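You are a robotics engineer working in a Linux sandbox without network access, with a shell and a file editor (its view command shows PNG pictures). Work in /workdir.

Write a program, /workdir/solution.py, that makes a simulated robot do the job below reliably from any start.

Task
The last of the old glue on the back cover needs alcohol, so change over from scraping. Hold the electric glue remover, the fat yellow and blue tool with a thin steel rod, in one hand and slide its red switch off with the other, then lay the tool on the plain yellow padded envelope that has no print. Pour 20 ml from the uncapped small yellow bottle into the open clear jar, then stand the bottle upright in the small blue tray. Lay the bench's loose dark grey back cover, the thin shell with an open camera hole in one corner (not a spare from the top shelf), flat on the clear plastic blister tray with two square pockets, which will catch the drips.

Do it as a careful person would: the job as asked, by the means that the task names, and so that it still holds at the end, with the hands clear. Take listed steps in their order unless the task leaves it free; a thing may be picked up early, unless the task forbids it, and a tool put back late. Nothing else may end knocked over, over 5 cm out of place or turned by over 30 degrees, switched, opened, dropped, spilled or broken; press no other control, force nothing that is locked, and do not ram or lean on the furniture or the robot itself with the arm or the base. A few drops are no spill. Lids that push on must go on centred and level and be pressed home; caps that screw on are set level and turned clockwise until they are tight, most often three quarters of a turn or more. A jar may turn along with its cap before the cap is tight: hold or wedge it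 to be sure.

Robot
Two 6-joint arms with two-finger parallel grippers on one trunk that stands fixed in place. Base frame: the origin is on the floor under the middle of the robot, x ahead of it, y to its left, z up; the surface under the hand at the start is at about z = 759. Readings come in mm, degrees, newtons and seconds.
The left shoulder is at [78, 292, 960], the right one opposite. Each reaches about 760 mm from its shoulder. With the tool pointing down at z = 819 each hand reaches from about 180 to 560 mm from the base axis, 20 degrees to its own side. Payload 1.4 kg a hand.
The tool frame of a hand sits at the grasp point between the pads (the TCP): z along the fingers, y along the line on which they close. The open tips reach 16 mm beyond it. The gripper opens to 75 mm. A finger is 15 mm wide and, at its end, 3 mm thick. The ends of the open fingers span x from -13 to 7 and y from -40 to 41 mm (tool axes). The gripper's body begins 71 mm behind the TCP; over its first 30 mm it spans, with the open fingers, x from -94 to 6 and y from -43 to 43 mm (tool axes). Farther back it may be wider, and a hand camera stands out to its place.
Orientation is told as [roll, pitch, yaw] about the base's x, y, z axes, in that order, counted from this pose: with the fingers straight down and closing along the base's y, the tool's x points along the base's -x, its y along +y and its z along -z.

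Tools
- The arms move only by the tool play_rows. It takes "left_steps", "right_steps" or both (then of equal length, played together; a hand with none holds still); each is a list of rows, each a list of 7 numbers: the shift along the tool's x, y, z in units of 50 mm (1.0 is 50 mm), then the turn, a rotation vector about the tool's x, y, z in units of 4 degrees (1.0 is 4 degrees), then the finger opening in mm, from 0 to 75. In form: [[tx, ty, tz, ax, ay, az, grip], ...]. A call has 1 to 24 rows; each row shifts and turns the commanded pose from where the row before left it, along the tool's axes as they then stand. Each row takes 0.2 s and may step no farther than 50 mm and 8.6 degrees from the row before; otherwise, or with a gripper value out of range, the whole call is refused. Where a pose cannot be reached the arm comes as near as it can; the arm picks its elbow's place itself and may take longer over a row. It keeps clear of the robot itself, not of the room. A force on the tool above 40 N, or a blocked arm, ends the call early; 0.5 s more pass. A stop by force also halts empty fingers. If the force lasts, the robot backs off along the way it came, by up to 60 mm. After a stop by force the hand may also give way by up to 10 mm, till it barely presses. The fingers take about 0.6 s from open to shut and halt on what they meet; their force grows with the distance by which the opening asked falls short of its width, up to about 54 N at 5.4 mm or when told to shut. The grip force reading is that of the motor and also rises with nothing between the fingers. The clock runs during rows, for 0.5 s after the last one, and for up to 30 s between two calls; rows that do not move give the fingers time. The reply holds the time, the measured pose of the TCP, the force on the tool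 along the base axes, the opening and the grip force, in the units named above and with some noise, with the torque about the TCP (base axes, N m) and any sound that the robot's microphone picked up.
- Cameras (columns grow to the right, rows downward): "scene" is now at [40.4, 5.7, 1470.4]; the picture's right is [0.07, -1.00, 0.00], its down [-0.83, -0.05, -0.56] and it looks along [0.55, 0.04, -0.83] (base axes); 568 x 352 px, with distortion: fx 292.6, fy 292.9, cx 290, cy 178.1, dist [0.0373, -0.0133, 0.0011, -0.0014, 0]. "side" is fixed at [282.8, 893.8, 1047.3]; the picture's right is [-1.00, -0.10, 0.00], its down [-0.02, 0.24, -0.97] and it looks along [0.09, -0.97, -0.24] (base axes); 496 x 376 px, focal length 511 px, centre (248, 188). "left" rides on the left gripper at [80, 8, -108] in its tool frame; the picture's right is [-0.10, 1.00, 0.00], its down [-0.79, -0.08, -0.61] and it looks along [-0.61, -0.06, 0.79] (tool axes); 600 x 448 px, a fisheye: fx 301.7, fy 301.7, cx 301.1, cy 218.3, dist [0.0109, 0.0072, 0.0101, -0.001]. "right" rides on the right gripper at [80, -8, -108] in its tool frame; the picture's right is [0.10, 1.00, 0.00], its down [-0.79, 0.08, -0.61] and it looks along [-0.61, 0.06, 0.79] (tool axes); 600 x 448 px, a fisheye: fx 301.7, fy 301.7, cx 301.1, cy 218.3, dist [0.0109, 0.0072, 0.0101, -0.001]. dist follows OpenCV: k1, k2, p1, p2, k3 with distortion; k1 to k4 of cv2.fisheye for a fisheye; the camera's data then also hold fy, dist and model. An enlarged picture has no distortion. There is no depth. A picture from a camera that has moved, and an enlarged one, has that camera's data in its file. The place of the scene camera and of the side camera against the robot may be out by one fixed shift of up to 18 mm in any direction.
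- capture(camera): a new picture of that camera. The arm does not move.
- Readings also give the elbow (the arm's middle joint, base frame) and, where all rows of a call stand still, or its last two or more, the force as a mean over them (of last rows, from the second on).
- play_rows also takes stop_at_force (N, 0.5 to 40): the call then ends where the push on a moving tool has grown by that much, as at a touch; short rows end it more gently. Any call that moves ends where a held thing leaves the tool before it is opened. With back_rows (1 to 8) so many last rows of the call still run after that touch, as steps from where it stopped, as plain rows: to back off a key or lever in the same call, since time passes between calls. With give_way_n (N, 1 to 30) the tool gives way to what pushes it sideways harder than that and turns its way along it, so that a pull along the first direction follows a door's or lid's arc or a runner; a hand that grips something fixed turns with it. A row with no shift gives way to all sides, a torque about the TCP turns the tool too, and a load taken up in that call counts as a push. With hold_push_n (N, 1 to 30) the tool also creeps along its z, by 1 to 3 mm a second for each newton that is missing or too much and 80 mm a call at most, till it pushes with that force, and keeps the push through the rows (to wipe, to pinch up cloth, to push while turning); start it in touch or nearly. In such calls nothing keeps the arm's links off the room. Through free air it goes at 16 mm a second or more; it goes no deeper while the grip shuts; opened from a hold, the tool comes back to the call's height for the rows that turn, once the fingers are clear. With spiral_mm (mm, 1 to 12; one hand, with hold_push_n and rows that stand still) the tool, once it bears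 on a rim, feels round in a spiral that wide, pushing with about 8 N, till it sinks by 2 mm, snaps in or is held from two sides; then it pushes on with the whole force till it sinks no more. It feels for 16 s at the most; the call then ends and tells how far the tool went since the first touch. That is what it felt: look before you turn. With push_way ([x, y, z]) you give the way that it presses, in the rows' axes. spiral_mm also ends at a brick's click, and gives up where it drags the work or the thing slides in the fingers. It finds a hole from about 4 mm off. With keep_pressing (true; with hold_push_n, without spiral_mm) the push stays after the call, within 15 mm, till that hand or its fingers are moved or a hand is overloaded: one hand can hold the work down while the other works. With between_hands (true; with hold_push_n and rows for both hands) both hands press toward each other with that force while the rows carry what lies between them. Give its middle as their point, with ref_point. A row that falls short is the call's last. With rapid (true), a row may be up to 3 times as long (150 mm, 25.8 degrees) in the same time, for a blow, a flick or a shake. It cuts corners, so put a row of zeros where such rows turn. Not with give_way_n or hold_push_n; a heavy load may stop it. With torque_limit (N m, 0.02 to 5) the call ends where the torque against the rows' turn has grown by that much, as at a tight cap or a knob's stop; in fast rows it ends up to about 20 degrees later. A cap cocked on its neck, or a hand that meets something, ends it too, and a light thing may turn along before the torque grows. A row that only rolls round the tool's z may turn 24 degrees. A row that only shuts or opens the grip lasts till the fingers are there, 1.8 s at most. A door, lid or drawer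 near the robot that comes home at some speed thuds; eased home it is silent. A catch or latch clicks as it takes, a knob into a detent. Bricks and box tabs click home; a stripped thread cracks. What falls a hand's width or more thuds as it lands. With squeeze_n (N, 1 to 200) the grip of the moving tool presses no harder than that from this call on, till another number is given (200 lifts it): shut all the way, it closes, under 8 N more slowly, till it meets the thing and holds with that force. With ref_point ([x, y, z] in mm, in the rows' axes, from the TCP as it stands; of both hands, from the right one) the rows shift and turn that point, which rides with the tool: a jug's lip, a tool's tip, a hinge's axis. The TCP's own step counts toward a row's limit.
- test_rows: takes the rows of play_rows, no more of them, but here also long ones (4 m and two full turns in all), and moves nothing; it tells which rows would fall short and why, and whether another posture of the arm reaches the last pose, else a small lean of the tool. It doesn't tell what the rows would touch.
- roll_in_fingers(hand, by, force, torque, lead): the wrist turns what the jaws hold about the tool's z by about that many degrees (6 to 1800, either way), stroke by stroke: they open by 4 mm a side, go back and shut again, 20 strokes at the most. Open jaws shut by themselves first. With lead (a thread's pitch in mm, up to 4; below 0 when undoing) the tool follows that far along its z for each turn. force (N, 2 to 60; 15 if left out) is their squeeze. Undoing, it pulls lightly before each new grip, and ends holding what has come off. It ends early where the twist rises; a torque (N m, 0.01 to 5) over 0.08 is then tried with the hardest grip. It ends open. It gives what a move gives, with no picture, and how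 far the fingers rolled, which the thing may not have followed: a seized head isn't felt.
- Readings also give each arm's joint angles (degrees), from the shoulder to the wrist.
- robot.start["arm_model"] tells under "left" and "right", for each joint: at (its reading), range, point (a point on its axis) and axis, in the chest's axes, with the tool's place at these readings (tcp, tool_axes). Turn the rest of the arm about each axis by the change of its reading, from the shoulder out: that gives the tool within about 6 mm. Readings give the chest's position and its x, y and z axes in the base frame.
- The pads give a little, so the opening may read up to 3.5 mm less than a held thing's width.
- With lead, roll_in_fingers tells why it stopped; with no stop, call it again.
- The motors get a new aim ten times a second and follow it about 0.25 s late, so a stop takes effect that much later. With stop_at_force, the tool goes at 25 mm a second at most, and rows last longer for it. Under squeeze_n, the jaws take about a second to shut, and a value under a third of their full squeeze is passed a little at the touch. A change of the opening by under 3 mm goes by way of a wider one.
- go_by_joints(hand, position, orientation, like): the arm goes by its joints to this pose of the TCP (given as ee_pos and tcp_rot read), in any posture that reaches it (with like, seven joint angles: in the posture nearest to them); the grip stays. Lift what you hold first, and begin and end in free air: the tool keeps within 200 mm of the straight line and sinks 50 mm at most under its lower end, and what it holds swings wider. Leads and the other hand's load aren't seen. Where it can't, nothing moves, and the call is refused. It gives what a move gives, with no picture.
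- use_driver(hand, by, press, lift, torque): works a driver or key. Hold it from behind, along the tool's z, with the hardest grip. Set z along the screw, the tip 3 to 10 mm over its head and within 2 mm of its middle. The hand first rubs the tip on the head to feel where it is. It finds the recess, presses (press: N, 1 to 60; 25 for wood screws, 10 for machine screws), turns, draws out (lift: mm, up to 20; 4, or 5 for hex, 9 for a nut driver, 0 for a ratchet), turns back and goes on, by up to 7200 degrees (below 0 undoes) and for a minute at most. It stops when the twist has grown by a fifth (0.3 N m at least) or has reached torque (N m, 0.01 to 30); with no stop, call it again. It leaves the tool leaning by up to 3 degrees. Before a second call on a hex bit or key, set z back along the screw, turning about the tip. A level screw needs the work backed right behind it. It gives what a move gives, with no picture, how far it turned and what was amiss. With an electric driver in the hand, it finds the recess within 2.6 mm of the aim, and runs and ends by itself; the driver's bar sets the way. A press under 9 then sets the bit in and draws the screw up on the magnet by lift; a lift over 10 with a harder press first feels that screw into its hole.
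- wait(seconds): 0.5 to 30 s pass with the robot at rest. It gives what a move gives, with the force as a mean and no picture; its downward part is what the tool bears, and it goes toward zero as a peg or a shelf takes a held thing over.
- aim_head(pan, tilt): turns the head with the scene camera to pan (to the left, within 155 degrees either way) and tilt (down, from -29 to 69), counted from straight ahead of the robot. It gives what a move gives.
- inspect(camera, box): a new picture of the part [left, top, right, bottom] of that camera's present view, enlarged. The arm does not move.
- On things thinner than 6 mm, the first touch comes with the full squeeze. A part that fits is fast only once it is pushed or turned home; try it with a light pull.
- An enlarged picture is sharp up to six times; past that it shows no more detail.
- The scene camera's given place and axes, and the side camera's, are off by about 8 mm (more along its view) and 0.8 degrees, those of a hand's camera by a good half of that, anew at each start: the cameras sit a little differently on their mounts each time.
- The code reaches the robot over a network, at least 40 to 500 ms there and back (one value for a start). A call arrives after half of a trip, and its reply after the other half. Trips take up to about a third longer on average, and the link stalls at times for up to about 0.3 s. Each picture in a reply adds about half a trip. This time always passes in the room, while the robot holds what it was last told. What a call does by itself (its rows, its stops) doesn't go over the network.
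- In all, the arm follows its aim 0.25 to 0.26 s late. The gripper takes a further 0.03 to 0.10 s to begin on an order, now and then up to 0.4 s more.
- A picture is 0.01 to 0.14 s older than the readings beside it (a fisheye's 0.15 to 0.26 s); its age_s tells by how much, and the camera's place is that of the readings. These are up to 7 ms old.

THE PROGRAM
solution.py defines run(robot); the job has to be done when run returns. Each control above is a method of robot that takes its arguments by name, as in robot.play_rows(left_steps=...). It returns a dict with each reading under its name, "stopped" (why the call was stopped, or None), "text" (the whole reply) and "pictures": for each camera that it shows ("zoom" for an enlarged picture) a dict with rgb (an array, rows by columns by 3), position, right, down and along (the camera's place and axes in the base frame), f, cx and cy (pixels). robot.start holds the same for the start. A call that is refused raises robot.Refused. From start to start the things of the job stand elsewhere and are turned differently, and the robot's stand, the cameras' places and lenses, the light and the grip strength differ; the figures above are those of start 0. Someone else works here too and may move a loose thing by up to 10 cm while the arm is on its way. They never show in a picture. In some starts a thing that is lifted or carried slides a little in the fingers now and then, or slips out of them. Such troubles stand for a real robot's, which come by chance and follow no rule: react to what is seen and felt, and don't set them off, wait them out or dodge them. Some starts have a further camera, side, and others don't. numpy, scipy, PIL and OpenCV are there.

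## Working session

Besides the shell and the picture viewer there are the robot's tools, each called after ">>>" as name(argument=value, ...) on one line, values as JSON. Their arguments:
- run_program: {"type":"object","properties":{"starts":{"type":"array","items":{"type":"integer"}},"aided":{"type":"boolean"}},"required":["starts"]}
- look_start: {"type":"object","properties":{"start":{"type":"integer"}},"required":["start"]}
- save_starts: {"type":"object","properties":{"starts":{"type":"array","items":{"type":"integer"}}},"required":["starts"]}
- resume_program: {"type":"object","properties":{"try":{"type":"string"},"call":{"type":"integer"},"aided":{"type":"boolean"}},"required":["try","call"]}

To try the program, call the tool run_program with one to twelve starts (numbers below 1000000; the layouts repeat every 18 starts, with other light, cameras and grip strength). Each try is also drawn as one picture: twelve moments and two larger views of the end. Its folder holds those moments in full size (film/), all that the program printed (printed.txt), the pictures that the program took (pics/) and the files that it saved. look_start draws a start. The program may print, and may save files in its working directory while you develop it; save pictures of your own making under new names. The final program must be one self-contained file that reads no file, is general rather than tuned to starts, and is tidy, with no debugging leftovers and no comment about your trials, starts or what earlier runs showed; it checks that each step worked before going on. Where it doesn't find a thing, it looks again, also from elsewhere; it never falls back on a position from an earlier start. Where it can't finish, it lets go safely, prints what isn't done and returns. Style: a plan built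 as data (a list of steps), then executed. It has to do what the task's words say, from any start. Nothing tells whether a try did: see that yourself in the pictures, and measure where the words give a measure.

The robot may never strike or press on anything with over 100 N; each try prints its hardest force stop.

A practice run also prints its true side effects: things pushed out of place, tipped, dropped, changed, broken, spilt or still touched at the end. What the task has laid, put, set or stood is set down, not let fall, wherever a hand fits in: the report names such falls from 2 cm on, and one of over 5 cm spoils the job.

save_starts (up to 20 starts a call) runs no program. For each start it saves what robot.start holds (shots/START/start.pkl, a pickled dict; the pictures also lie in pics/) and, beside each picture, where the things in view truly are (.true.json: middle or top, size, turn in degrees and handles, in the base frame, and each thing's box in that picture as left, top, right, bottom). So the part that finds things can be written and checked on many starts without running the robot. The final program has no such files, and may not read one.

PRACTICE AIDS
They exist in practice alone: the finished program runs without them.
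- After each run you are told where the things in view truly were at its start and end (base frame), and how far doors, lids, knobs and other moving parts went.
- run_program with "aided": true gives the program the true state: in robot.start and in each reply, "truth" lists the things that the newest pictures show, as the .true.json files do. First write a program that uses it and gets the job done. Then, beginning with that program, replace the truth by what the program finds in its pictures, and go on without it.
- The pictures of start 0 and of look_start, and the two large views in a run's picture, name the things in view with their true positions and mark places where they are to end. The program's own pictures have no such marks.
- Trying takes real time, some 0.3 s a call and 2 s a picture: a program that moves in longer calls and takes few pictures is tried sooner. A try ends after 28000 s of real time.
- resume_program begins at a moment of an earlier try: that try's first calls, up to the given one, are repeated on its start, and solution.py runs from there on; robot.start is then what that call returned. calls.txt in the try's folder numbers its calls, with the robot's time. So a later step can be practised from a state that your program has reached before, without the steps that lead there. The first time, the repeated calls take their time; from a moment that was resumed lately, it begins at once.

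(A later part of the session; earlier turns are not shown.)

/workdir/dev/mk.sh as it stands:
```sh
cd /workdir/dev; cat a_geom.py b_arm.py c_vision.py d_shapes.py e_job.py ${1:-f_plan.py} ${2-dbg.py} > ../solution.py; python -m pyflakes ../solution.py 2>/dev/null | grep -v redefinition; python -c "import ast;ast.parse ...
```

```bash
cd /workdir/dev; sed -n 400,670p e_job.py; cat f_plan.py
```

```text
                    raise Trouble(f"the {name} is no longer where it was seen")
                if norm(place(self.things[name]) - place(stance)) < 20:
                    break
        stance = self.like(name, stance)
        arm.settle(shift(z=grip.near - 6) @ stance @ grip.pose)
        if not (arm.lower(stance @ grip.pose) < 14 if name == "cover" else arm.settle(stance @ grip.pose, 1.5, 8)):
            arm.move(shift(z=70) @ arm.aim)
            raise Trouble(f"the fingers did not get round the {name}")
        self.held, self.hand, self.grip, self.seat = name, arm, grip, inv(arm.pose) @ stance
        arm.grip(0, squeeze_n=GENTLE)
        for up, step in ((25, 6), (50, 15)):
            arm.move(shift(z=up) @ arm.aim, step)
            self.check_grip()

    def check_grip(self, slide=22):
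        """Where the held thing has slid too far in the fingers to go on, set it down so that it is taken afresh."""
        name = self.held
        self.check_hold()
        if norm(place(inv(self.seat)) - place(self.grip.pose)) > slide:
            self.clear_away()
            raise Trouble(f"the {name} has slid in the fingers")

    def roll_back(self, arm, grip):
        """Roll the glue remover on toward lying with its switch up: one finger strokes its flank upward and over."""
        def hand(y, z):
            return self.things["tool"] @ shift(26, y, z) @ grip
        self.tried["roll"] += 1
        if self.tried["roll"] > 5:
            raise Trouble("the glue remover does not lie with its switch up")
        roll = next(roll for roll, shape in TOOL_SHAPES.items() if shape is self.shapes["tool"])
        ways = [np.sign(roll)] if roll < 180 else [-1, 1]
        way = ways[self.ease(arm, [[hand(60 * way, 0)] for way in ways], "tool").argmax()]
        for up in (70, 35):
            arm.settle(hand(0, up), 2.5, 25)
            self.spot(arm, "tool", 20, 10)
        if arm.settle(hand(0, -2), 1.5, 8):
            for y, z in ((6, -2), (14, 1), (22, 6), (30, 11), (38, 16), (46, 20), (56, 24)):
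                arm.settle(hand(way * y, z), 1.5, 4, 3)
        arm.move(shift(z=55) @ arm.aim, 10)
        self.things["tool"] = self.things["tool"] @ shift(y=32 * way)
        self.upset.add("tool")

    def lay(self, name, target):
        """Set the held thing down on the target, let go, and see that it lies there."""
        self.need(target)
        arm, support = self.hand, SUPPORTS[target]

        def goals():
            return [self.things[target] @ rest @ inv(self.seat) for rest in support.rests]

        def astray(pose):
            return (abs(place(inv(self.things[target]) @ pose)[:2]) > support.leeway).any()
        for _ in range(3):
            expected = goals()[self.choose(arm, goals(), target)]
            self.look(arm, target, expected)
            index = np.argmin([norm(turning(inv(expected) @ goal)) for goal in goals()])
            goal = goals()[index]
            if norm(place(goal) - place(expected)) < 50 and self.among_best(arm, goal, goals(), target):
                break
        self.check_way(arm, goal, target)
        for aside in (True, False):
            self.travel(arm, halfway(arm.pose, goals()[index]) if aside else shift(z=48) @ goals()[index])
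            self.check_hold()
            self.spot(arm, target, 20, 10, 0.55, behind=name)
        arm.settle(shift(z=38) @ goals()[index], 2)
        height = arm.lower(goals()[index])
        self.spot(arm, target, 12, 10, 0.55, behind=name)
        if abs(height) > DEEPEST or astray(arm.pose @ self.seat):
            arm.move(shift(z=60) @ arm.aim)
            raise Trouble(f"the {name} did not come to rest on the {target}")
        self.let_go()
        if not self.spot(arm, name, 25, 20):
            self.look(arm, name, shift(z=-60) @ arm.aim)
        self.things[target][2, 3] = self.things[name][2, 3] - support.rests[0][2, 3]
        if not self.spot(arm, target, 30, 10, 0.6, behind=name):
            self.spot(arm, target, 120, behind=name)
        if astray(self.things[name]):
            raise Trouble(f"the {name} does not lie well on the {target}")

    def let_go(self):
        arm, name = self.hand, self.held
        self.things[name] = upright(arm.pose @ self.seat)
        self.held = self.hand = None
        arm.grip(min(arm.width + 8, 75))
        arm.grip(self.grip.opening)
        arm.move(shift(z=30) @ arm.aim, 8)
        arm.move(shift(z=55) @ arm.aim)

    def meeting(self, holder, pusher):
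        """Where to hold the glue remover, and the pusher's pose in its frame with the tip at the switch."""
        lean = np.clip(85 - np.degrees(np.arccos(-self.seat[2, 2])), 45, 62)
        pushes = [shift(SWITCH_FRONT, 0, 25) @ turn(y=lean) @ downward(yaw) @ shift(3, 0, -16) for yaw in (90, -90)]
        options = [(shift(x, y, z) @ turn(z=yaw), push) for z in (910, 940) for x in (400, 360, 440)
                   for y in (0, 60, -60) for yaw in range(-120, 121, 15) for push in pushes]
        holding = self.ease(holder, [[spot @ inv(self.seat)] for spot, _ in options])
        pushing = self.ease(pusher, [[spot @ shift(x, 0, z) @ push for x, z in ((-15, 0), (60, 60))]
                                     for spot, push in options])
        return options[np.minimum(holding, pushing).argmax()]

    def see_switch(self, pusher, tool, reach, least):
        """The held glue remover's pose as the pusher sees it, and whether its switch is off (None if hidden)."""
        shape = SHAPES["tool"]
        view = self.view(pusher, carry(tool, shape.points), reach)
        tool, merit = shape.find(view, tool, reach, 15)
        if merit < least:
            raise Trouble("the glue remover is not to be seen in the other hand")
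        slot = np.arange(-16, 8, 0.2)
        points = np.stack([np.c_[slot, np.full((len(slot), 2), (y, 27.5))] for y in (-1.5, 0, 1.5)])
        red = slot[view.sample(tint(view.rgb, "red"), view.pixels(carry(tool, points))).mean(0) > 0.5]
        return tool, red.min() < SWITCH_BACK - 0.75 * SWITCH_TRAVEL if len(red) > 12 else None

    def lamp_lit(self, pusher, tool):
        """Whether the glue remover's lamp, a white spot in a faint green glow, shows."""
        view = self.view(pusher, carry(tool, SHAPES["tool"].points), 15)
        red, green, blue = cv2.split(view.rgb)
        white = ramp(np.minimum(red, blue), 0.55, 0.7)
        glow = ramp(green - np.maximum(red, blue), 0.02, 0.06) * ramp(green, 0.35, 0.25)
        both = cv2.GaussianBlur(white, (0, 0), 4) * cv2.GaussianBlur(glow, (0, 0), 4)
        around = np.vstack([ring(radius, 0) for radius in range(1, 22)]) + LAMP
        return view.sample(both, view.pixels(carry(tool, around))).max() > 0.02

    def switch_off(self):
        """Slide the held glue remover's switch back with the shut fingers of the other hand."""
        holder, pusher = self.hand, self.other(self.hand)
        spot, push = self.meeting(holder, pusher)
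        self.travel(holder, spot @ inv(self.seat))
        holder.grip(0, squeeze_n=FIRM)
        self.check_grip()
        holder.settle(spot @ inv(self.seat), 3)
        pusher.opening, tool = 0.0, holder.pose @ self.seat
        self.travel(pusher, tool @ shift(70, 0, 70) @ push)
        try:
            for effort in (1, 2, 3, None):
                for away, reach, least in ((40, 40, 0.38), (20, 15, 0.25)):     # close by, the hand shades the switch
                    pusher.settle(tool @ shift(away, 0, away) @ push, 2.5)
                    tool, off = self.see_switch(pusher, tool, reach, least)
                if off:
                    return
                if effort:
                    self.stroke(pusher, tool, push, effort)
            raise Trouble("the switch stays on")
        finally:
            pusher.move(tool @ shift(80, 0, 70) @ push)
            pusher.opening = 75.0
            self.park(pusher)

    def stroke(self, pusher, tool, push, effort):
        """Set the fingertip down before the switch, draw it backward until the lamp goes out, and lift it off.

        Both arms give way under the push, so the way that is asked is far longer than the switch's.
        """
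        seat, start = inv(self.hand.pose) @ tool, shift(x=7) @ push
        pusher.settle(tool @ shift(z=14) @ start)
        pusher.lower(tool @ start, 1 + 2 * effort, 3 + 2 * effort)
        for drawn in range(6, 66, 6):
            ahead, astray, _ = place(inv(self.hand.pose @ seat) @ pusher.pose) - place(start)
            dark = drawn >= 21 * effort and not self.lamp_lit(pusher, self.hand.pose @ seat)
            pusher.move(tool @ shift(-6, np.clip(-0.7 * astray, -4, 4)) @ inv(tool) @ pusher.aim, 2)
            if dark or ahead < -34:
                break
        pusher.move(tool @ shift(0.5 * drawn, 0, 16) @ inv(tool) @ pusher.aim, 8)

    def pour_places(self, arm, watcher):
        """The best way and spin to tilt the bottle, and the best pose for the other hand to watch the jar from."""
        jar, eye = self.things["jar"], self.cameras[watcher].seat
        ways = np.array([[jar @ pouring(*pour, tilt) @ inv(self.seat) for tilt in POUR_TILTS] for pour in POURS])
        clear = self.gaps("jar", arm.spheres(ways.reshape(-1, 4, 4), self.bulk(arm))).reshape(len(ways), -1).min(1)
        merits = np.minimum(self.ease(arm, ways, "jar"), clear / 14) + 0.6 * self.cameras[arm].share_seen(
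            ways[:, 2], self.outline("jar"), self.blockers(arm)) - [0.3 * self.tried["pour", way] for way, _ in POURS]
        options = []
        for far in (330, 400, 470, 540):
            posts = np.array([jar @ shift(z=30) @ downward(yaw, lean) @ shift(*-place(eye @ shift(z=far)))
                              for lean in (24, 16) for yaw in range(0, 360, 15)])
            posts = posts[np.argsort(-watcher.slack(posts))[:16]]
            sight = np.array([(*place(eye @ shift(z=depth)), 8) for depth in range(far - 60, 140, -20)])
            room = self.room(watcher, watcher.spheres(posts, np.vstack([self.bulk(watcher), sight])), "jar")
            ease = np.minimum(watcher.slack(posts) / 8, room / 20).clip(max=1)
            body, sight = watcher.spheres(posts, self.bulk(watcher)), (carry(posts, sight[:, :3]), sight[:, 3])
            for index in np.argsort(-merits)[:12]:
                pourer = arm.spheres(ways[index], self.bulk(arm))
                apart, unhidden = (gaps_between(body, pourer) - 25) / 25, gaps_between(sight, pourer).clip(max=45) / 50
                scores = merits[index] + np.minimum(ease, apart) + unhidden - far / 2000 - (posts[:, 2, 2] < -0.94) / 10
                options.append((scores.max(), *POURS[index], posts[scores.argmax()]))
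        return max(options, key=lambda item: item[0])[1:]

    def watch(self, watcher, post):
        """Bring the free hand's camera to the post and set a gauge up on the jar."""
        for up in (0, 25, -20):
            self.travel(watcher, shift(z=up) @ post)
            self.link.call("wait", seconds=1)
            view = self.view(watcher, np.vstack([self.outline("jar") + [0, 0, z] for z in (-50, 50)]), 80)
            jar, merit = self.shapes["jar"].find(view, self.things["jar"], 130, depths=np.linspace(-0.32, 0.32, 9))
            if merit > 0.6:
                return Gauge(self.cameras[watcher], jar)
        raise Trouble("the jar is not to be seen from the side")

    def pour(self, amount):
        """Pour so many ml from the held bottle into the jar, while the other hand's camera watches the level."""
        self.need("jar")
        arm, watcher = self.hand, self.other(self.hand)

        def goal(tilt):
            return self.things["jar"] @ pouring(way, spin, tilt) @ inv(self.seat)
        way, spin, post = self.pour_places(arm, watcher)
        self.look(arm, "jar", shift(z=-60) @ goal(0))
        arm.grip(0, squeeze_n=FIRM)
        self.check_grip(26)
        way, spin, post = self.pour_places(arm, watcher)
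        self.tried["pour", way] += 1
        self.travel(arm, shift(z=25) @ goal(25))
        try:
            self.meter(self.watch(watcher, post), goal, amount)
        finally:
            self.park(watcher)

    def meter(self, gauge, goal, amount):
        """Tilt the bottle little by little until the amount is in the jar; goal gives the hand's pose for a tilt."""
        arm, tilt, marks = self.hand, 25.0, []

        def tilt_by(angle, step):
            nonlocal tilt
            stops = tilt + np.linspace(0, angle, int(abs(angle) / step) + 2)[1:]
            path, tilt = [goal(stop) @ inv(goal(tilt)) @ arm.aim for stop in stops], tilt + angle
            return arm.follow(path)

        def measure():
            """How much is still to be poured, and how fast it flows."""
            marks.append((self.link.reading["t"], tilt, gauge.read()))
            self.shapes["jar"] = jar_shape(ring(JAR_RADIUS, gauge.level))
            (then, _, before), (now, _, volume) = marks[-2:][0], marks[-1]
            self.first_volumes = [*self.first_volumes, volume][:5]
            return amount + np.median(self.first_volumes) - volume, (volume - before) / max(now - then, 1)

        def advance(left):
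            """Tilt on; as long as nothing flows, with the lip brought over the jar afresh, at first in wide steps."""
            nonlocal tilt
            if not any(at > tilt - 11 and volume < marks[-1][2] - 1.5 for _, at, volume in marks):
                self.check_hold()
                if not (self.spot(arm, "jar", 15, least=0.6) or tilt > 60 or self.spot(arm, "jar", 60)):
                    raise Trouble("the jar is not to be seen under the bottle")
                if tilt < 68:
                    tilt += np.interp(tilt, (45, 65), (10, 5))
                    arm.settle(goal(tilt), 2.5, 8, 3)
                    return True
                gap = carry(goal(tilt) @ self.seat, MOUTH) - carry(arm.pose @ self.seat, MOUTH)
                if norm(gap) > 3:
                    arm.move(shift(*0.6 * gap.clip(-10, 10)) @ arm.aim, 4)
            return tilt_by(np.clip(left / 7, 0.5, 1.5), 2)

        try:
            left, rate = measure()
            for _ in range(4):
                while left + SWELL * (rate > 0.3) > max(1.2 * rate, GUSH / 2):
                    if rate > left / 12 + 0.1:
                        self.link.call("wait", seconds=0.5)
                    elif tilt > 115 or not advance(left):
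                        raise Trouble(f"only {amount - left:.0f} ml could be poured")
                    left, rate = measure()
                tilt_by(-14, 6)
                self.link.call("wait", seconds=2)
                left, rate = measure()[0], 0.0
                if left < 0.6 * GUSH:
                    break
                tilt_by(11, 3)
        finally:
            if self.held:
                tilt_by(-tilt, 7)
        print(f"{'Done' if abs(left) < 4 else 'Not done exactly'}: {amount - left:.1f} of {amount} ml poured")

    def clear_away(self):
        """Set down what is still held on a free spot, and take the hands out of the way."""
        if self.held:
            arm, name = self.hand, self.held
            self.park(self.other(arm))
            poses = [put(self.things[name], [*place(self.things[name])[:2], TABLE]) @ pose for pose in ROUND]
            goals = [pose @ inv(self.seat) for pose in (poses[:1] if SHAPES[name].turns else poses)]
            swings = np.array([norm(turning(inv(arm.pose) @ goal)) for goal in goals])
            goal = goals[(self.ease(arm, [[goal] for goal in goals]) - swings / 500).argmax()]
            self.travel(arm, shift(z=50) @ goal)
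            arm.lower(shift(z=-15) @ goal)
            self.let_go()
        self.park(*self.arms)


# ---------------------------------------------------------------- the plan

Step = namedtuple("Step", "text holding action arguments")
TOOL, BOTTLE, COVER = ("tool", "envelope"), ("bottle", "tray"), ("cover", "blister")    # a thing and where it goes
PLAN = [
    Step("find the things", None, Job.prepare, ()),
    Step("slide the glue remover's switch off", TOOL, Job.switch_off, ()),
    Step("lay the glue remover on the envelope", TOOL, Job.lay, TOOL),
    Step("pour 20 ml into the jar", BOTTLE, Job.pour, (20,)),
    Step("stand the bottle in the blue tray", BOTTLE, Job.lay, BOTTLE),
    Step("lay the back cover on the blister tray", COVER, Job.lay, COVER),
    Step("take the hands clear", None, Job.clear_away, ()),
]
ATTEMPTS = 6


def carry_out(job, step):
    """Do the step, first picking up what it needs in the hand; returns None, or why it could not be done.

    Where it keeps failing, the thing is put back and taken afresh.
    """
    for attempt in range(ATTEMPTS):
        try:
            if step.holding and (job.held != step.holding[0] or attempt in (2, 4)):
                if job.held:
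                    job.clear_away()
                job.take(*step.holding)
            return step.action(job, *step.arguments)
        except (Trouble, LookupError, ValueError, cv2.error) as trouble:    # the latter from a useless picture
            reason = str(trouble) or type(trouble).__name__
    return reason


def run(robot):
    job = Job(robot)
    for step in PLAN:
        reason = carry_out(job, step)
        if reason:
            print(f"Not done: {step.text} ({reason})")
```

```bash
cd /workdir/runs; for s in 129 137; do echo == $s; head -2 040_start$s/calls.txt; sed -n 100,160p 040_start$s/calls.txt | tr '\n' ';' | sed 's/  */ /g' | cut -c1-2500; echo; ls 040_start$s/pics | tr '\n' ' '| cut -c1-2200; echo; done
```

```text
== 129
1 2.4 s play_rows
2 4.7 s play_rows
100 189.1 s play_rows;101 189.5 s inspect;102 191.5 s play_rows;103 192.6 s play_rows;104 193.0 s inspect;105 194.5 s play_rows;106 195.8 s play_rows;107 197.4 s play_rows;108 198.6 s play_rows;109 202.7 s play_rows;110 204.6 s play_rows;111 204.9 s inspect;112 207.0 s play_rows;113 207.4 s inspect;114 210.8 s play_rows;115 212.7 s play_rows;116 216.6 s play_rows;117 220.9 s play_rows;118 221.3 s inspect;119 222.6 s inspect;120 226.5 s play_rows;121 226.9 s inspect;122 228.1 s inspect;123 233.7 s play_rows;124 234.0 s inspect;125 234.7 s inspect;126 235.3 s inspect;127 235.9 s inspect;128 236.5 s inspect;129 237.1 s inspect;130 240.2 s play_rows;131 240.6 s inspect;132 244.1 s play_rows;133 244.5 s inspect;134 248.1 s play_rows;135 248.5 s inspect;136 251.7 s play_rows;137 252.1 s inspect;138 256.6 s play_rows;139 258.4 s play_rows;140 258.8 s inspect;141 262.3 s play_rows;142 262.7 s inspect;143 266.0 s play_rows;144 266.4 s inspect;145 269.5 s play_rows;146 269.9 s inspect;147 274.1 s play_rows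;148 274.5 s inspect;149 281.3 s play_rows;150 282.4 s play_rows;151 282.8 s inspect;152 285.1 s play_rows;153 286.2 s play_rows;154 286.6 s inspect;155 288.6 s play_rows;156 289.8 s play_rows;157 291.1 s play_rows;158 292.3 s play_rows;159 293.4 s play_rows;160 294.5 s play_rows;

000_left.json 000_left.png 000_right.json 000_right.png 000_scene.json 000_scene.png 000_side.json 000_side.png 003_zoom.json 003_zoom.png 005_zoom.json 005_zoom.png 007_scene.json 007_scene.png 008_zoom.json 008_zoom.png 009_zoom.json 009_zoom.png 010_zoom.json 010_zoom.png 011_zoom.json 011_zoom.png 012_zoom.json 012_zoom.png 013_zoom.json 013_zoom.png 014_zoom.json 014_zoom.png 017_zoom.json 017_zoom.png 021_zoom.json 021_zoom.png 025_zoom.json 025_zoom.png 037_zoom.json 037_zoom.png 040_zoom.json 040_zoom.png 044_zoom.json 044_zoom.png 051_zoom.json 051_zoom.png 055_zoom.json 055_zoom.png 072_zoom.json 072_zoom.png 074_zoom.json 074_zoom.png 080_zoom.json 080_zoom.png 084_zoom.json 084_zoom.png 089_zoom.json 089_zoom.png 092_zoom.json 092_zoom.png 093_zoom.json 093_zoom.png 095_zoom.json 095_zoom.png 096_zoom.json 096_zoom.png 108_zoom.json 108_zoom.png 114_zoom.json 114_zoom.png 115_zoom.json 115_zoom.png 119_zoom.json 119_zoom.png 122_zoom.json 122_zoom.png 125_zoom.json 125_zoom.png 133_zoom.json 133_zoom.png 136_zoom.json 136_zoom.png 142_zoom.json 142_zoom.png 143_zoom.json 143_zoom.png 145_zoom.json 145_zoom.png 146_zoom.json 146_zoom.png 149_zoom.json 149_zoom.png 150_zoom.json 150_zoom.png 151_zoom.json 151_zoom.png 152_zoom.json 152_zoom.png 153_zoom.json 153_zoom.png 154_zoom.json 154_zoom.png 157_zoom.json 157_zoom.png 159_zoom.json 159_zoom.png 161_zoom.json 161_zoom.png 163_zoom.json 163_zoom.png 167_zoom.json 167_zoom.png 169_zoom.json 169_zoom.png 171_zoom.json 171_zoom.png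 173_zoom.json 173_zoom.png 176_zoom.json 176_zoom.png 179_zoom.json 179_zoom.png 182_zoom.json 182_zoom.png 194_zoom.json 194_zoom.png 197_zoom.json 197_zoom.png 199_zoom.json 199_zoom.png 201_zoom.json 201_zoom.png 204_zoom.json 204_zoom.png 205_zoom.json 205_zoom.png 207_zoom.json 207_zoom.png 208_zoom.json 208_zoom.png 218_zoom.json 218_zoom.png 223_zoom.json 223_zoom.png 224_zoom.json 224_zoom.png 

== 137
1 2.2 s play_rows
2 4.2 s play_rows
100 141.0 s inspect;101 145.7 s play_rows;102 148.7 s play_rows;103 148.8 s inspect;104 149.5 s inspect;105 151.8 s play_rows;106 152.5 s play_rows;107 152.6 s inspect;108 153.9 s play_rows;109 154.7 s play_rows;110 154.7 s inspect;111 155.8 s play_rows;112 156.6 s play_rows;113 158.0 s play_rows;114 158.8 s play_rows;115 162.6 s play_rows;116 164.2 s play_rows;117 164.2 s inspect;118 165.8 s play_rows;119 165.8 s inspect;120 168.8 s play_rows;121 170.4 s play_rows;122 173.8 s play_rows;123 179.2 s play_rows;124 180.0 s play_rows;125 180.0 s inspect;126 180.7 s inspect;127 183.4 s play_rows;128 183.5 s inspect;129 184.2 s inspect;130 190.5 s play_rows;131 191.2 s play_rows;132 191.3 s inspect;133 191.4 s inspect;134 191.6 s inspect;135 191.7 s inspect;136 191.8 s inspect;137 191.9 s inspect;138 194.5 s play_rows;139 194.6 s inspect;140 197.7 s play_rows;141 197.7 s inspect;142 201.2 s play_rows;143 205.1 s play_rows;144 205.2 s inspect;145 206.0 s inspect;146 209.7 s play_rows;147 209.7 s inspect;148 210.5 s inspect;149 216.8 s play_rows;150 217.6 s play_rows;151 217.6 s inspect;152 217.8 s inspect;153 217.9 s inspect;154 218.0 s inspect;155 218.1 s inspect;156 218.3 s inspect;157 220.9 s play_rows;158 221.0 s inspect;159 223.9 s play_rows;160 224.0 s inspect;

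000_left.json 000_left.png 000_right.json 000_right.png 000_scene.json 000_scene.png 000_side.json 000_side.png 003_zoom.json 003_zoom.png 004_zoom.json 004_zoom.png 007_scene.json 007_scene.png 008_zoom.json 008_zoom.png 009_zoom.json 009_zoom.png 010_zoom.json 010_zoom.png 011_zoom.json 011_zoom.png 012_zoom.json 012_zoom.png 013_zoom.json 013_zoom.png 014_zoom.json 014_zoom.png 017_zoom.json 017_zoom.png 021_zoom.json 021_zoom.png 024_zoom.json 024_zoom.png 041_zoom.json 041_zoom.png 043_zoom.json 043_zoom.png 047_zoom.json 047_zoom.png 053_zoom.json 053_zoom.png 059_zoom.json 059_zoom.png 074_zoom.json 074_zoom.png 076_zoom.json 076_zoom.png 082_zoom.json 082_zoom.png 086_zoom.json 086_zoom.png 091_zoom.json 091_zoom.png 094_zoom.json 094_zoom.png 095_zoom.json 095_zoom.png 097_zoom.json 097_zoom.png 098_zoom.json 098_zoom.png 110_zoom.json 110_zoom.png 116_zoom.json 116_zoom.png 117_zoom.json 117_zoom.png 121_zoom.json 121_zoom.png 122_zoom.json 122_zoom.png 125_zoom.json 125_zoom.png 129_zoom.json 129_zoom.png 137_zoom.json 137_zoom.png 139_zoom.json 139_zoom.png 146_zoom.json 146_zoom.png 147_zoom.json 147_zoom.png 150_zoom.json 150_zoom.png 151_zoom.json 151_zoom.png 154_zoom.json 154_zoom.png 155_zoom.json 155_zoom.png 156_zoom.json 156_zoom.png 157_zoom.json 157_zoom.png 158_zoom.json 158_zoom.png 159_zoom.json 159_zoom.png 162_zoom.json 162_zoom.png 164_zoom.json 164_zoom.png 168_zoom.json 168_zoom.png 169_zoom.json 169_zoom.png 171_zoom.json 171_zoom.png 172_zoom.json 172_zoom.png 176_zoom.json 176_zoom.png 177_zoom.json 177_zoom.png 178_zoom.json 178_zoom.png 179_zoom.json 179_zoom.png 180_zoom.json 180_zoom.png 181_zoom.json 181_zoom.png 183_zoom.json 183_zoom.png 185_zoom.json 185_zoom.png 187_zoom.json 187_zoom.png 190_zoom.json 190_zoom.png 193_zoom.json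 193_zoom.png 195_zoom.json 195_zoom.png 197_zoom.json 197_zoom.png 200_zoom.json 200_zoom.png 202_zoom.json 202_zoom.png 206_zoom.json 206_zoom.png 210_zoom.json 210_zoom.png 219_zoom.json 219_zoom.png 221_zoom.json 221_zoom.png 225_zoom.json 225_zoom.png 227_zoom.json 227_zoom.png 228_zoom.json 228_zoom.png 230_zoom.json 230_zoom.png 231_zoom.json 231_zoom.png 244_zoom.json 244_zoom.png 250_zoo
```

```bash
cd /workdir; cat > /tmp/mont.py <<'E'
import sys,cv2,numpy as np
out=sys.argv[1];fs=sys.argv[2:];T=[]
for f in fs:
    im=cv2.imread(f);s=min(320/im.shape[1],260/im.shape[0]);im=cv2.resize(im,None,fx=s,fy=s,interpolation=cv2.INTER_AREA)
    t=np.zeros((260,320,3),np.uint8);t[:im.shape[0],:im.shape[1]]=im[:260,:320];cv2.putText(t,f.split('start')[-1][:3]+' '+f.split('/')[-1][:12],(3,15),0,.5,(255,255,0),1);T.append(t)
while len(T)%4:T.append(T[0]*0)
cv2.imwrite(out,np.vstack([np.hstack(T[i:i+4]) for i in range(0,len(T),4)]))
E
python /tmp/mont.py /tmp/m.png runs/040_start129/pics/{119,122,125,133,136,142}_zoom.png runs/040_start137/pics/{121,122,125,129,137,139}_zoom.png; sed -n 94,101p runs/040_start129/calls.txt; cat dev/d_shapes.py | sed -n 1,70p
```

```text
94 174.2 s inspect
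95 176.2 s inspect
96 181.4 s play_rows
97 184.6 s play_rows
98 185.0 s inspect
99 188.0 s play_rows
100 189.1 s play_rows
101 189.5 s inspect


def girdle(x, scale=1.0):
    """The glue remover's cross-section at x; its rod points along +x."""
    circle = ring(1.0, 0.0)[:, :2]
    section = np.sign(circle) * abs(circle) ** 0.7 * [17.7, 12.3] * scale
    return np.c_[np.full(len(section), x), section[:, 0], section[:, 1] + 12.5]


def fingertips(opening):
    """The outline of both fingers as the hand's own camera sees it, tool frame."""
    inner = np.array([(-35.6, 0, -22), (-26.4, 0, -6), (-20.4, 0, 3), (-14, 0, 10), (-8.6, 0, 16), (-6, 0, 17),
                      (-1.5, 0, 17)])
    outer = np.array([(6, 0.9, 11.3), (6, 2.4, 6.3), (6, 4.3, -5), (6, 6, -14.3), (6, 13.3, -31.7)])
    return Shape(0, 0, 0, lines=[(line + [0, opening / 2, 0]) * [1, s, 1] for line in (inner, outer) for s in (-1, 1)])


def front_arc(radius, z):
    """The part of a ring that faces +x."""
    angles = np.radians(np.arange(-70, 71, 5))
    return np.c_[radius * np.cos(angles), radius * np.sin(angles), np.full(len(angles), z)]


def jar_shape(line):
    """The clear jar, with one more line that shows in it."""
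    wall = [ring(27.6, 0), ring(30, 3.5), ring(30, 46), ring(27.9, 53), ring(27.9, 64)]
    return Shape(30, 64, 0, lines=[ring(27.9, 64), ring(25.8, 64), line], solids=[np.vstack(wall)])


def tool_shape(roll):
    """The glue remover as it lies when rolled about its rod; at 0 the switch is on top."""
    own = shift(z=-carry(turn(x=roll), girdle(0) - [0, 0, 12.5])[:, 2].min()) @ turn(x=roll) @ shift(z=-12.5)
    body = [girdle(x, scale) for x, scale in ((-50.5, 0.25), (-48, 0.66), (-43, 0.93), (-36, 1),
                                              (36, 1), (43, 0.93), (48, 0.78), (50.5, 0.59))]
    slot = [rounded(16.4, 9.3, 0.5, 25, -4.1), [(-14, -7.3, 24.5), (7, -7.3, 24.5)]]
    skin = dotted(girdle(0))
    skin = skin[carry(turn(x=roll), skin[:, 3:])[:, 1] < -0.7, :3]
    blue, yellow = skin[:, 1] < np.where(skin[:, 2] < 12, 2, -9), skin[:, 1] > 7
    zones = [("blue", 1, skin[blue], (-10, -3, 4)), ("yellow", 1.5, skin[yellow], (-41, -10, -3, 4)),
             ("pale", 1, skin, (12, 20, 28, 36))]
    return Shape(55, carry(own, girdle(0))[:, 2].max(), 360, lines=[] if roll else slot,
                 bands=[carry(own, line) for line in [girdle(x) for x in (-36, -13.8, 7, 39)] + slot * bool(roll)],
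                 solids=[carry(own, np.vstack(body))], extra=[carry(own, (x, 0, 12.5)) for x in (70, 85, 100, 113)],
                 patches=[(colour, weight, carry(own, np.vstack([part + [x, 0, 0] for x in xs])))
                          for colour, weight, part, xs in zones if len(part)])


JAR_RADIUS, FIRST_LEVEL = 28.17, 26.5       # of the liquid in the jar
TOOL_SHAPES = {roll: tool_shape(roll) for roll in range(-150, 181, 30)}
SHAPES = {
    "envelope": Shape(98, 3, 180, lines=[rounded(92, 172, 1, 2), rounded(80, 159.5, 4, 3.5)],
                      patches=[("yellow", 1, area(80, 160, 2)), ("yellow", -1, rounded(104, 184, 4, 2))]),
    "cover": Shape(87, 2, 360, lines=[rounded(73, 158, 9, 1.5), rounded(28.3, 39.5, 7, 1.5, -16.3, 52.7)],
                   patches=[("slate", 0.4, area(62, 100, 2, 0, -22)), ("slate", -0.1, area(18, 28, 2, -16, 53))]),
    "blister": Shape(100, 4, 360, lines=[rounded(102.6, 169.5, 7, 1), rounded(94, 160.7, 8, 1),
                                         rounded(87.4, 154, 9, 2.2), rounded(14.4, 14.4, 7.2, 3, -29.4, -65.3),
                                         rounded(33.5, 30.2, 3, 0.6, 4, 35.5), rounded(31.8, 31.6, 3, 0.6, 6, -23.7)],
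                     patches=[("glint", 0.5, rounded(72, 130, 5, 3))]),
    "tray": Shape(49, 12, 180, lines=[rounded(80, 56, 6, 12), rounded(74, 50, 3, 12)],
                  patches=[("blue", 1, area(70, 46, 8)), ("blue", -0.5, rounded(100, 76, 10, 8))]),
    "jar": jar_shape(ring(JAR_RADIUS, FIRST_LEVEL)),
    "bottle": Shape(18, 95, 0, lines=[ring(8.6, 95)], solids=[np.vstack([ring(17.5, 0), ring(18, 66), ring(14.5, 72)])],
                    patches=[("yellow", 1, ring(15, 10)), ("yellow", 1, ring(15, 65))]),
    "cap": Shape(13, 49, 0, solids=[np.vstack([ring(13, 0), ring(13, 22)])],
                 patches=[("dark", 1, ring(7, 12)), ("dark", -1, ring(36, 12))]),
    "tool": TOOL_SHAPES[0],
}
```

View /tmp/m.png

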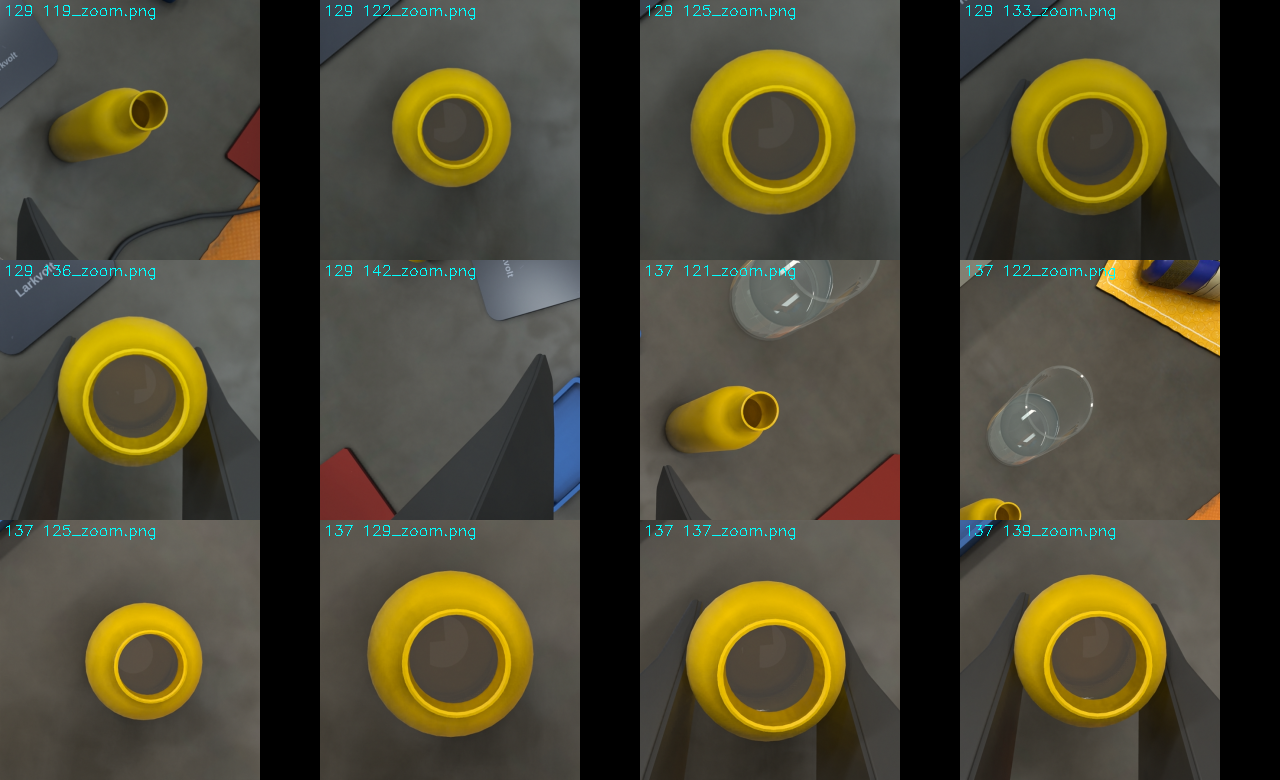

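```bash
cd /workdir/dev; sh mk.sh f_plan.py dbg.py; ls; ls ../runs | tail -70 | tr '\n' ' '; grep -l "left the\|slipped\|not in the hand\|has slid" ../runs/*/log.txt 2>/dev/null | tr '\n' ' '
```

```text
a_geom.py
b_arm.py
b_arm_v17.py
b_arm_v18.py
b_arm_v19.py
c_vision.py
d_shapes.py
d_shapes_v19.py
dbg.py
dbg_roll.py
ds.py
e_job.py
e_job_v17.py
e_job_v18.py
e_job_v19.py
e_job_v20.py
e_job_v21.py
e_job_v22.py
ed.py
f_plan.py
f_test.py
final_v23.py
fitbox.py
lib0.py
m_reach.py
m_strip.py
mk.sh
mkroll.py
mkslip.py
mont.py
old
p1.py
p2.py
p3.py
pl.py
sim.py
simall.sh
sm.py
t.py
t10.py
t11.py
t12.py
t13.py
t14.py
t15.py
t16.py
t17.py
t18.py
t19.py
t2.py
t20.py
t21.py
t22.py
t23.py
t24.py
t25.py
t26.py
t27.py
t28.py
t29.py
t3.py
t30.py
t31.py
t32.py
t33.py
t34.py
t35.py
t36.py
t37.py
t38.py
t39.py
t4.py
t40.py
t41.py
t42.py
t43.py
t44.py
t45.py
t46.py
t47.py
t48.py
t49.py
t5.py
t50.py
t51.py
t52.py
t53.py
t54.py
t55.py
t56.py
t57.py
t58.py
t59.py
t6.py
t60.py
t61.py
t62.py
t63.py
t64.py
t65.py
t66.py
t67.py
t68.py
t69.py
t7.py
t70.py
t71.py
t72.py
t73.py
t74.py
t8.py
t9.py
v.py
vt.py
x_cover.py
x_high.py
x_main.py
x_probe.py
x_res.py
x_roll.py
x_roll2.py
x_roll3.py
029_start90 029_start91 029_start92 029_start93 029_start94 029_start95 029_start96 029_start97 029_start98 029_start99 030_start97 031_start92 031_start95 031_start97 031_start99 032_start95 032_start97 033_start92 033_start95 033_start99 034_start92 034_start95 035_start95 035_start97 035_start99 036_start102 036_start103 036_start104 036_start105 036_start106 036_start107 036_start108 036_start109 036_start110 036_start111 036_start112 036_start113 037_start101 037_start103 037_start109 037_start40 037_start67 037_start95 038_start105 038_start111 038_start99 039_start114 039_start115 039_start116 039_start117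 039_start118 039_start119 039_start120 039_start121 039_start122 039_start123 039_start124 039_start125 040_start126 040_start127 040_start128 040_start129 040_start130 040_start131 040_start132 040_start133 040_start134 040_start135 040_start136 040_start137 ../runs/007_start7/log.txt ../runs/009_start22/log.txt ../runs/009_start9/log.txt ../runs/010_start23/log.txt ../runs/010_start9/log.txt ../runs/014_start40/log.txt ../runs/015_start2/log.txt ../runs/015_start3/log.txt ../runs/015_start6/log.txt ../runs/015_start8/log.txt ../runs/016_start42/log.txt ../runs/017_start57/log.txt ../runs/022_start42/log.txt ../runs/023_start64/log.txt ../runs/023_start67/log.txt ../runs/028_start77/log.txt ../runs/029_start95/log.txt ../runs/029_start97/log.txt ../runs/031_start92/log.txt ../runs/031_start95/log.txt ../runs/031_start97/log.txt ../runs/031_start99/log.txt ../runs/032_start95/log.txt ../runs/032_start97/log.txt ../runs/036_start103/log.txt ../runs/036_start111/log.txt ../runs/037_start103/log.txt ../runs/038_start105/log.txt ../runs/038_start111/log.txt ../runs/038_start99/log.txt 
```

>>> run_program(starts=[129,137])

```text
start 129: the program ran to its end; ended at 590 s after 376 calls; force stops 0; side effects: none; picture: runs/041_start129/film.png
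truly, at the start (base frame, mm): electric glue remover middle [583.0, 179.0, 772.0], turned -38.0 degrees; glue remover switch middle [582.0, 179.0, 787.0], slid to 6.0 (shut 0.0, open 6.0); wide padded envelope middle [347.0, 313.0, 761.0], turned 78.0 degrees; yellow needle bottle middle [428.0, -133.0, 806.0], turned 128.0 degrees; alcohol jar middle [360.0, 147.0, 791.0], turned 82.0 degrees; screw tray middle [389.0, 3.0, 765.0], turned -169.0 degrees; phone back cover middle [303.0, -103.0, 760.0], turned 72.0 degrees; two-pocket blister tray middle [478.0, -288.0, 761.0], turned -91.0 degrees; charging cable middle [586.0, -347.0, 763.0]; replacement screen middle [658.0, -207.0, 761.0], turned -29.0 degrees; clamping rubber band middle [695.0, -295.0, 766.0]; rubber-banded phone middle [695.0, -295.0, 766.0], turned -24.0 degrees; charging plug middle [596.0, -49.0, 767.0], turned -9.0 degrees; charging board middle [652.0, -95.0, 761.0], turned -94.0 degrees; glue tube cap middle [730.0, -430.0, 773.0], turned -90.0 degrees; glue tube middle [740.0, -167.0, 772.0], turned -66.0 degrees
truly, at the end (base frame, mm): electric glue remover middle [349.0, 315.0, 774.0], turned -28.0 degrees; glue remover switch middle [343.0, 318.0, 789.0], slid to 0.0 (shut 0.0, open 6.0); wide padded envelope middle [347.0, 313.0, 760.0], turned 78.0 degrees; yellow needle bottle middle [388.0, 4.0, 809.0], turned -45.0 degrees; alcohol jar middle [360.0, 147.0, 791.0], turned 82.0 degrees; screw tray middle [389.0, 3.0, 765.0], turned -169.0 degrees; phone back cover middle [477.0, -288.0, 767.0], turned 78.0 degrees; two-pocket blister tray middle [478.0, -283.0, 761.0], turned -92.0 degrees; needle cap middle [500.0, 450.0, 783.0], turned -90.0 degrees; glue remover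 rod middle [418.0, 279.0, 775.0], turned to 665583.5 degrees (shut 0.0, open 360.0); jar lid middle [500.0, 550.0, 765.0], turned -90.0 degrees; charging cable middle [586.0, -347.0, 763.0]
truly, parts that move: glue remover switch slides from 0 (shut) to 6 (open) mm: 6 at the start, 0 to 6 on the way, 0 at the end; screwdriver swivel turns from 0 (shut) to 360 (open) degrees: 0 at the start, 0 to 0 on the way, 0 at the end; glue remover rod turns from 0 (shut) to 360 (open) degrees: 270377 at the start, 270377 to 665584 on the way, 665584 at the end; charging port slides from 0 (shut) to 0 (open) mm: -0 at the start, -0 to -0 on the way, -0 at the end
Done: 20.1 of 20 ml poured
289 lay the cover is not in the hand
317 lay there is no clear way to the blister within reach
333 take there is no clear way to the cover within reach

start 137: the program ran to its end; ended at 532 s after 379 calls; force stops 0; side effects: none; picture: runs/041_start137/film.png
truly, at the start (base frame, mm): electric glue remover middle [533.0, 179.0, 772.0], turned -38.0 degrees; glue remover switch middle [532.0, 179.0, 787.0], slid to 6.0 (shut 0.0, open 6.0); wide padded envelope middle [317.0, 347.0, 761.0], turned -63.0 degrees; yellow needle bottle middle [362.0, 11.0, 806.0], turned -30.0 degrees; alcohol jar middle [326.0, 113.0, 791.0], turned 67.0 degrees; screw tray middle [263.0, -18.0, 765.0], turned 91.0 degrees; phone back cover middle [230.0, -274.0, 760.0], turned 7.0 degrees; two-pocket blister tray middle [403.0, -266.0, 761.0], turned -8.0 degrees; charging cable middle [535.0, -351.0, 762.0]; replacement screen middle [608.0, -207.0, 761.0], turned -29.0 degrees; clamping rubber band middle [645.0, -295.0, 766.0]; rubber-banded phone middle [645.0,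 -295.0, 766.0], turned -24.0 degrees; charging plug middle [546.0, -49.0, 767.0], turned -9.0 degrees; glue tube cap middle [680.0, -430.0, 773.0], turned -90.0 degrees; glue tube middle [690.0, -167.0, 772.0], turned -66.0 degrees; SIM tray middle [641.0, -66.0, 763.0], turned -103.0 degrees
truly, at the end (base frame, mm): electric glue remover middle [313.0, 342.0, 774.0], turned 41.0 degrees; wide padded envelope middle [317.0, 347.0, 760.0], turned -63.0 degrees; yellow needle bottle middle [262.0, -16.0, 809.0], turned -24.0 degrees; alcohol jar middle [326.0, 113.0, 791.0], turned 67.0 degrees; screw tray middle [263.0, -18.0, 765.0], turned 91.0 degrees; phone back cover middle [396.0, -268.0, 764.0], turned 171.0 degrees; two-pocket blister tray middle [395.0, -267.0, 761.0], turned -9.0 degrees; glue remover rod middle [372.0, 393.0, 775.0], turned to 1519822.4 degrees (shut 0.0, open 360.0); needle cap middle [450.0, 450.0, 783.0], turned -90.0 degrees; jar lid middle [450.0, 550.0, 765.0], turned -90.0 degrees; charging cable middle [535.0, -351.0, 762.0]; solder reel middle [622.0, 600.0, 771.0], turned -90.0 degrees
truly, parts that move: glue remover switch slides from 0 (shut) to 6 (open) mm: 6 at the start, -0 to 6 on the way, 0 at the end; screwdriver swivel turns from 0 (shut) to 360 (open) degrees: 0 at the start, 0 to 0 on the way, 0 at the end; glue remover rod turns from 0 (shut) to 360 (open) degrees: 231878 at the start, 231878 to 1.51982e+06 on the way, 1.51982e+06 at the end; charging port slides from 0 (shut) to 0 (open) mm: -0 at the start, -0 to -0 on the way, -0 at the end
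32 take the tool is not in the hand
54 switch_off the tool is not in the hand
75 take the tool is not in the hand
Done: 19.3 of 20 ml poured
```

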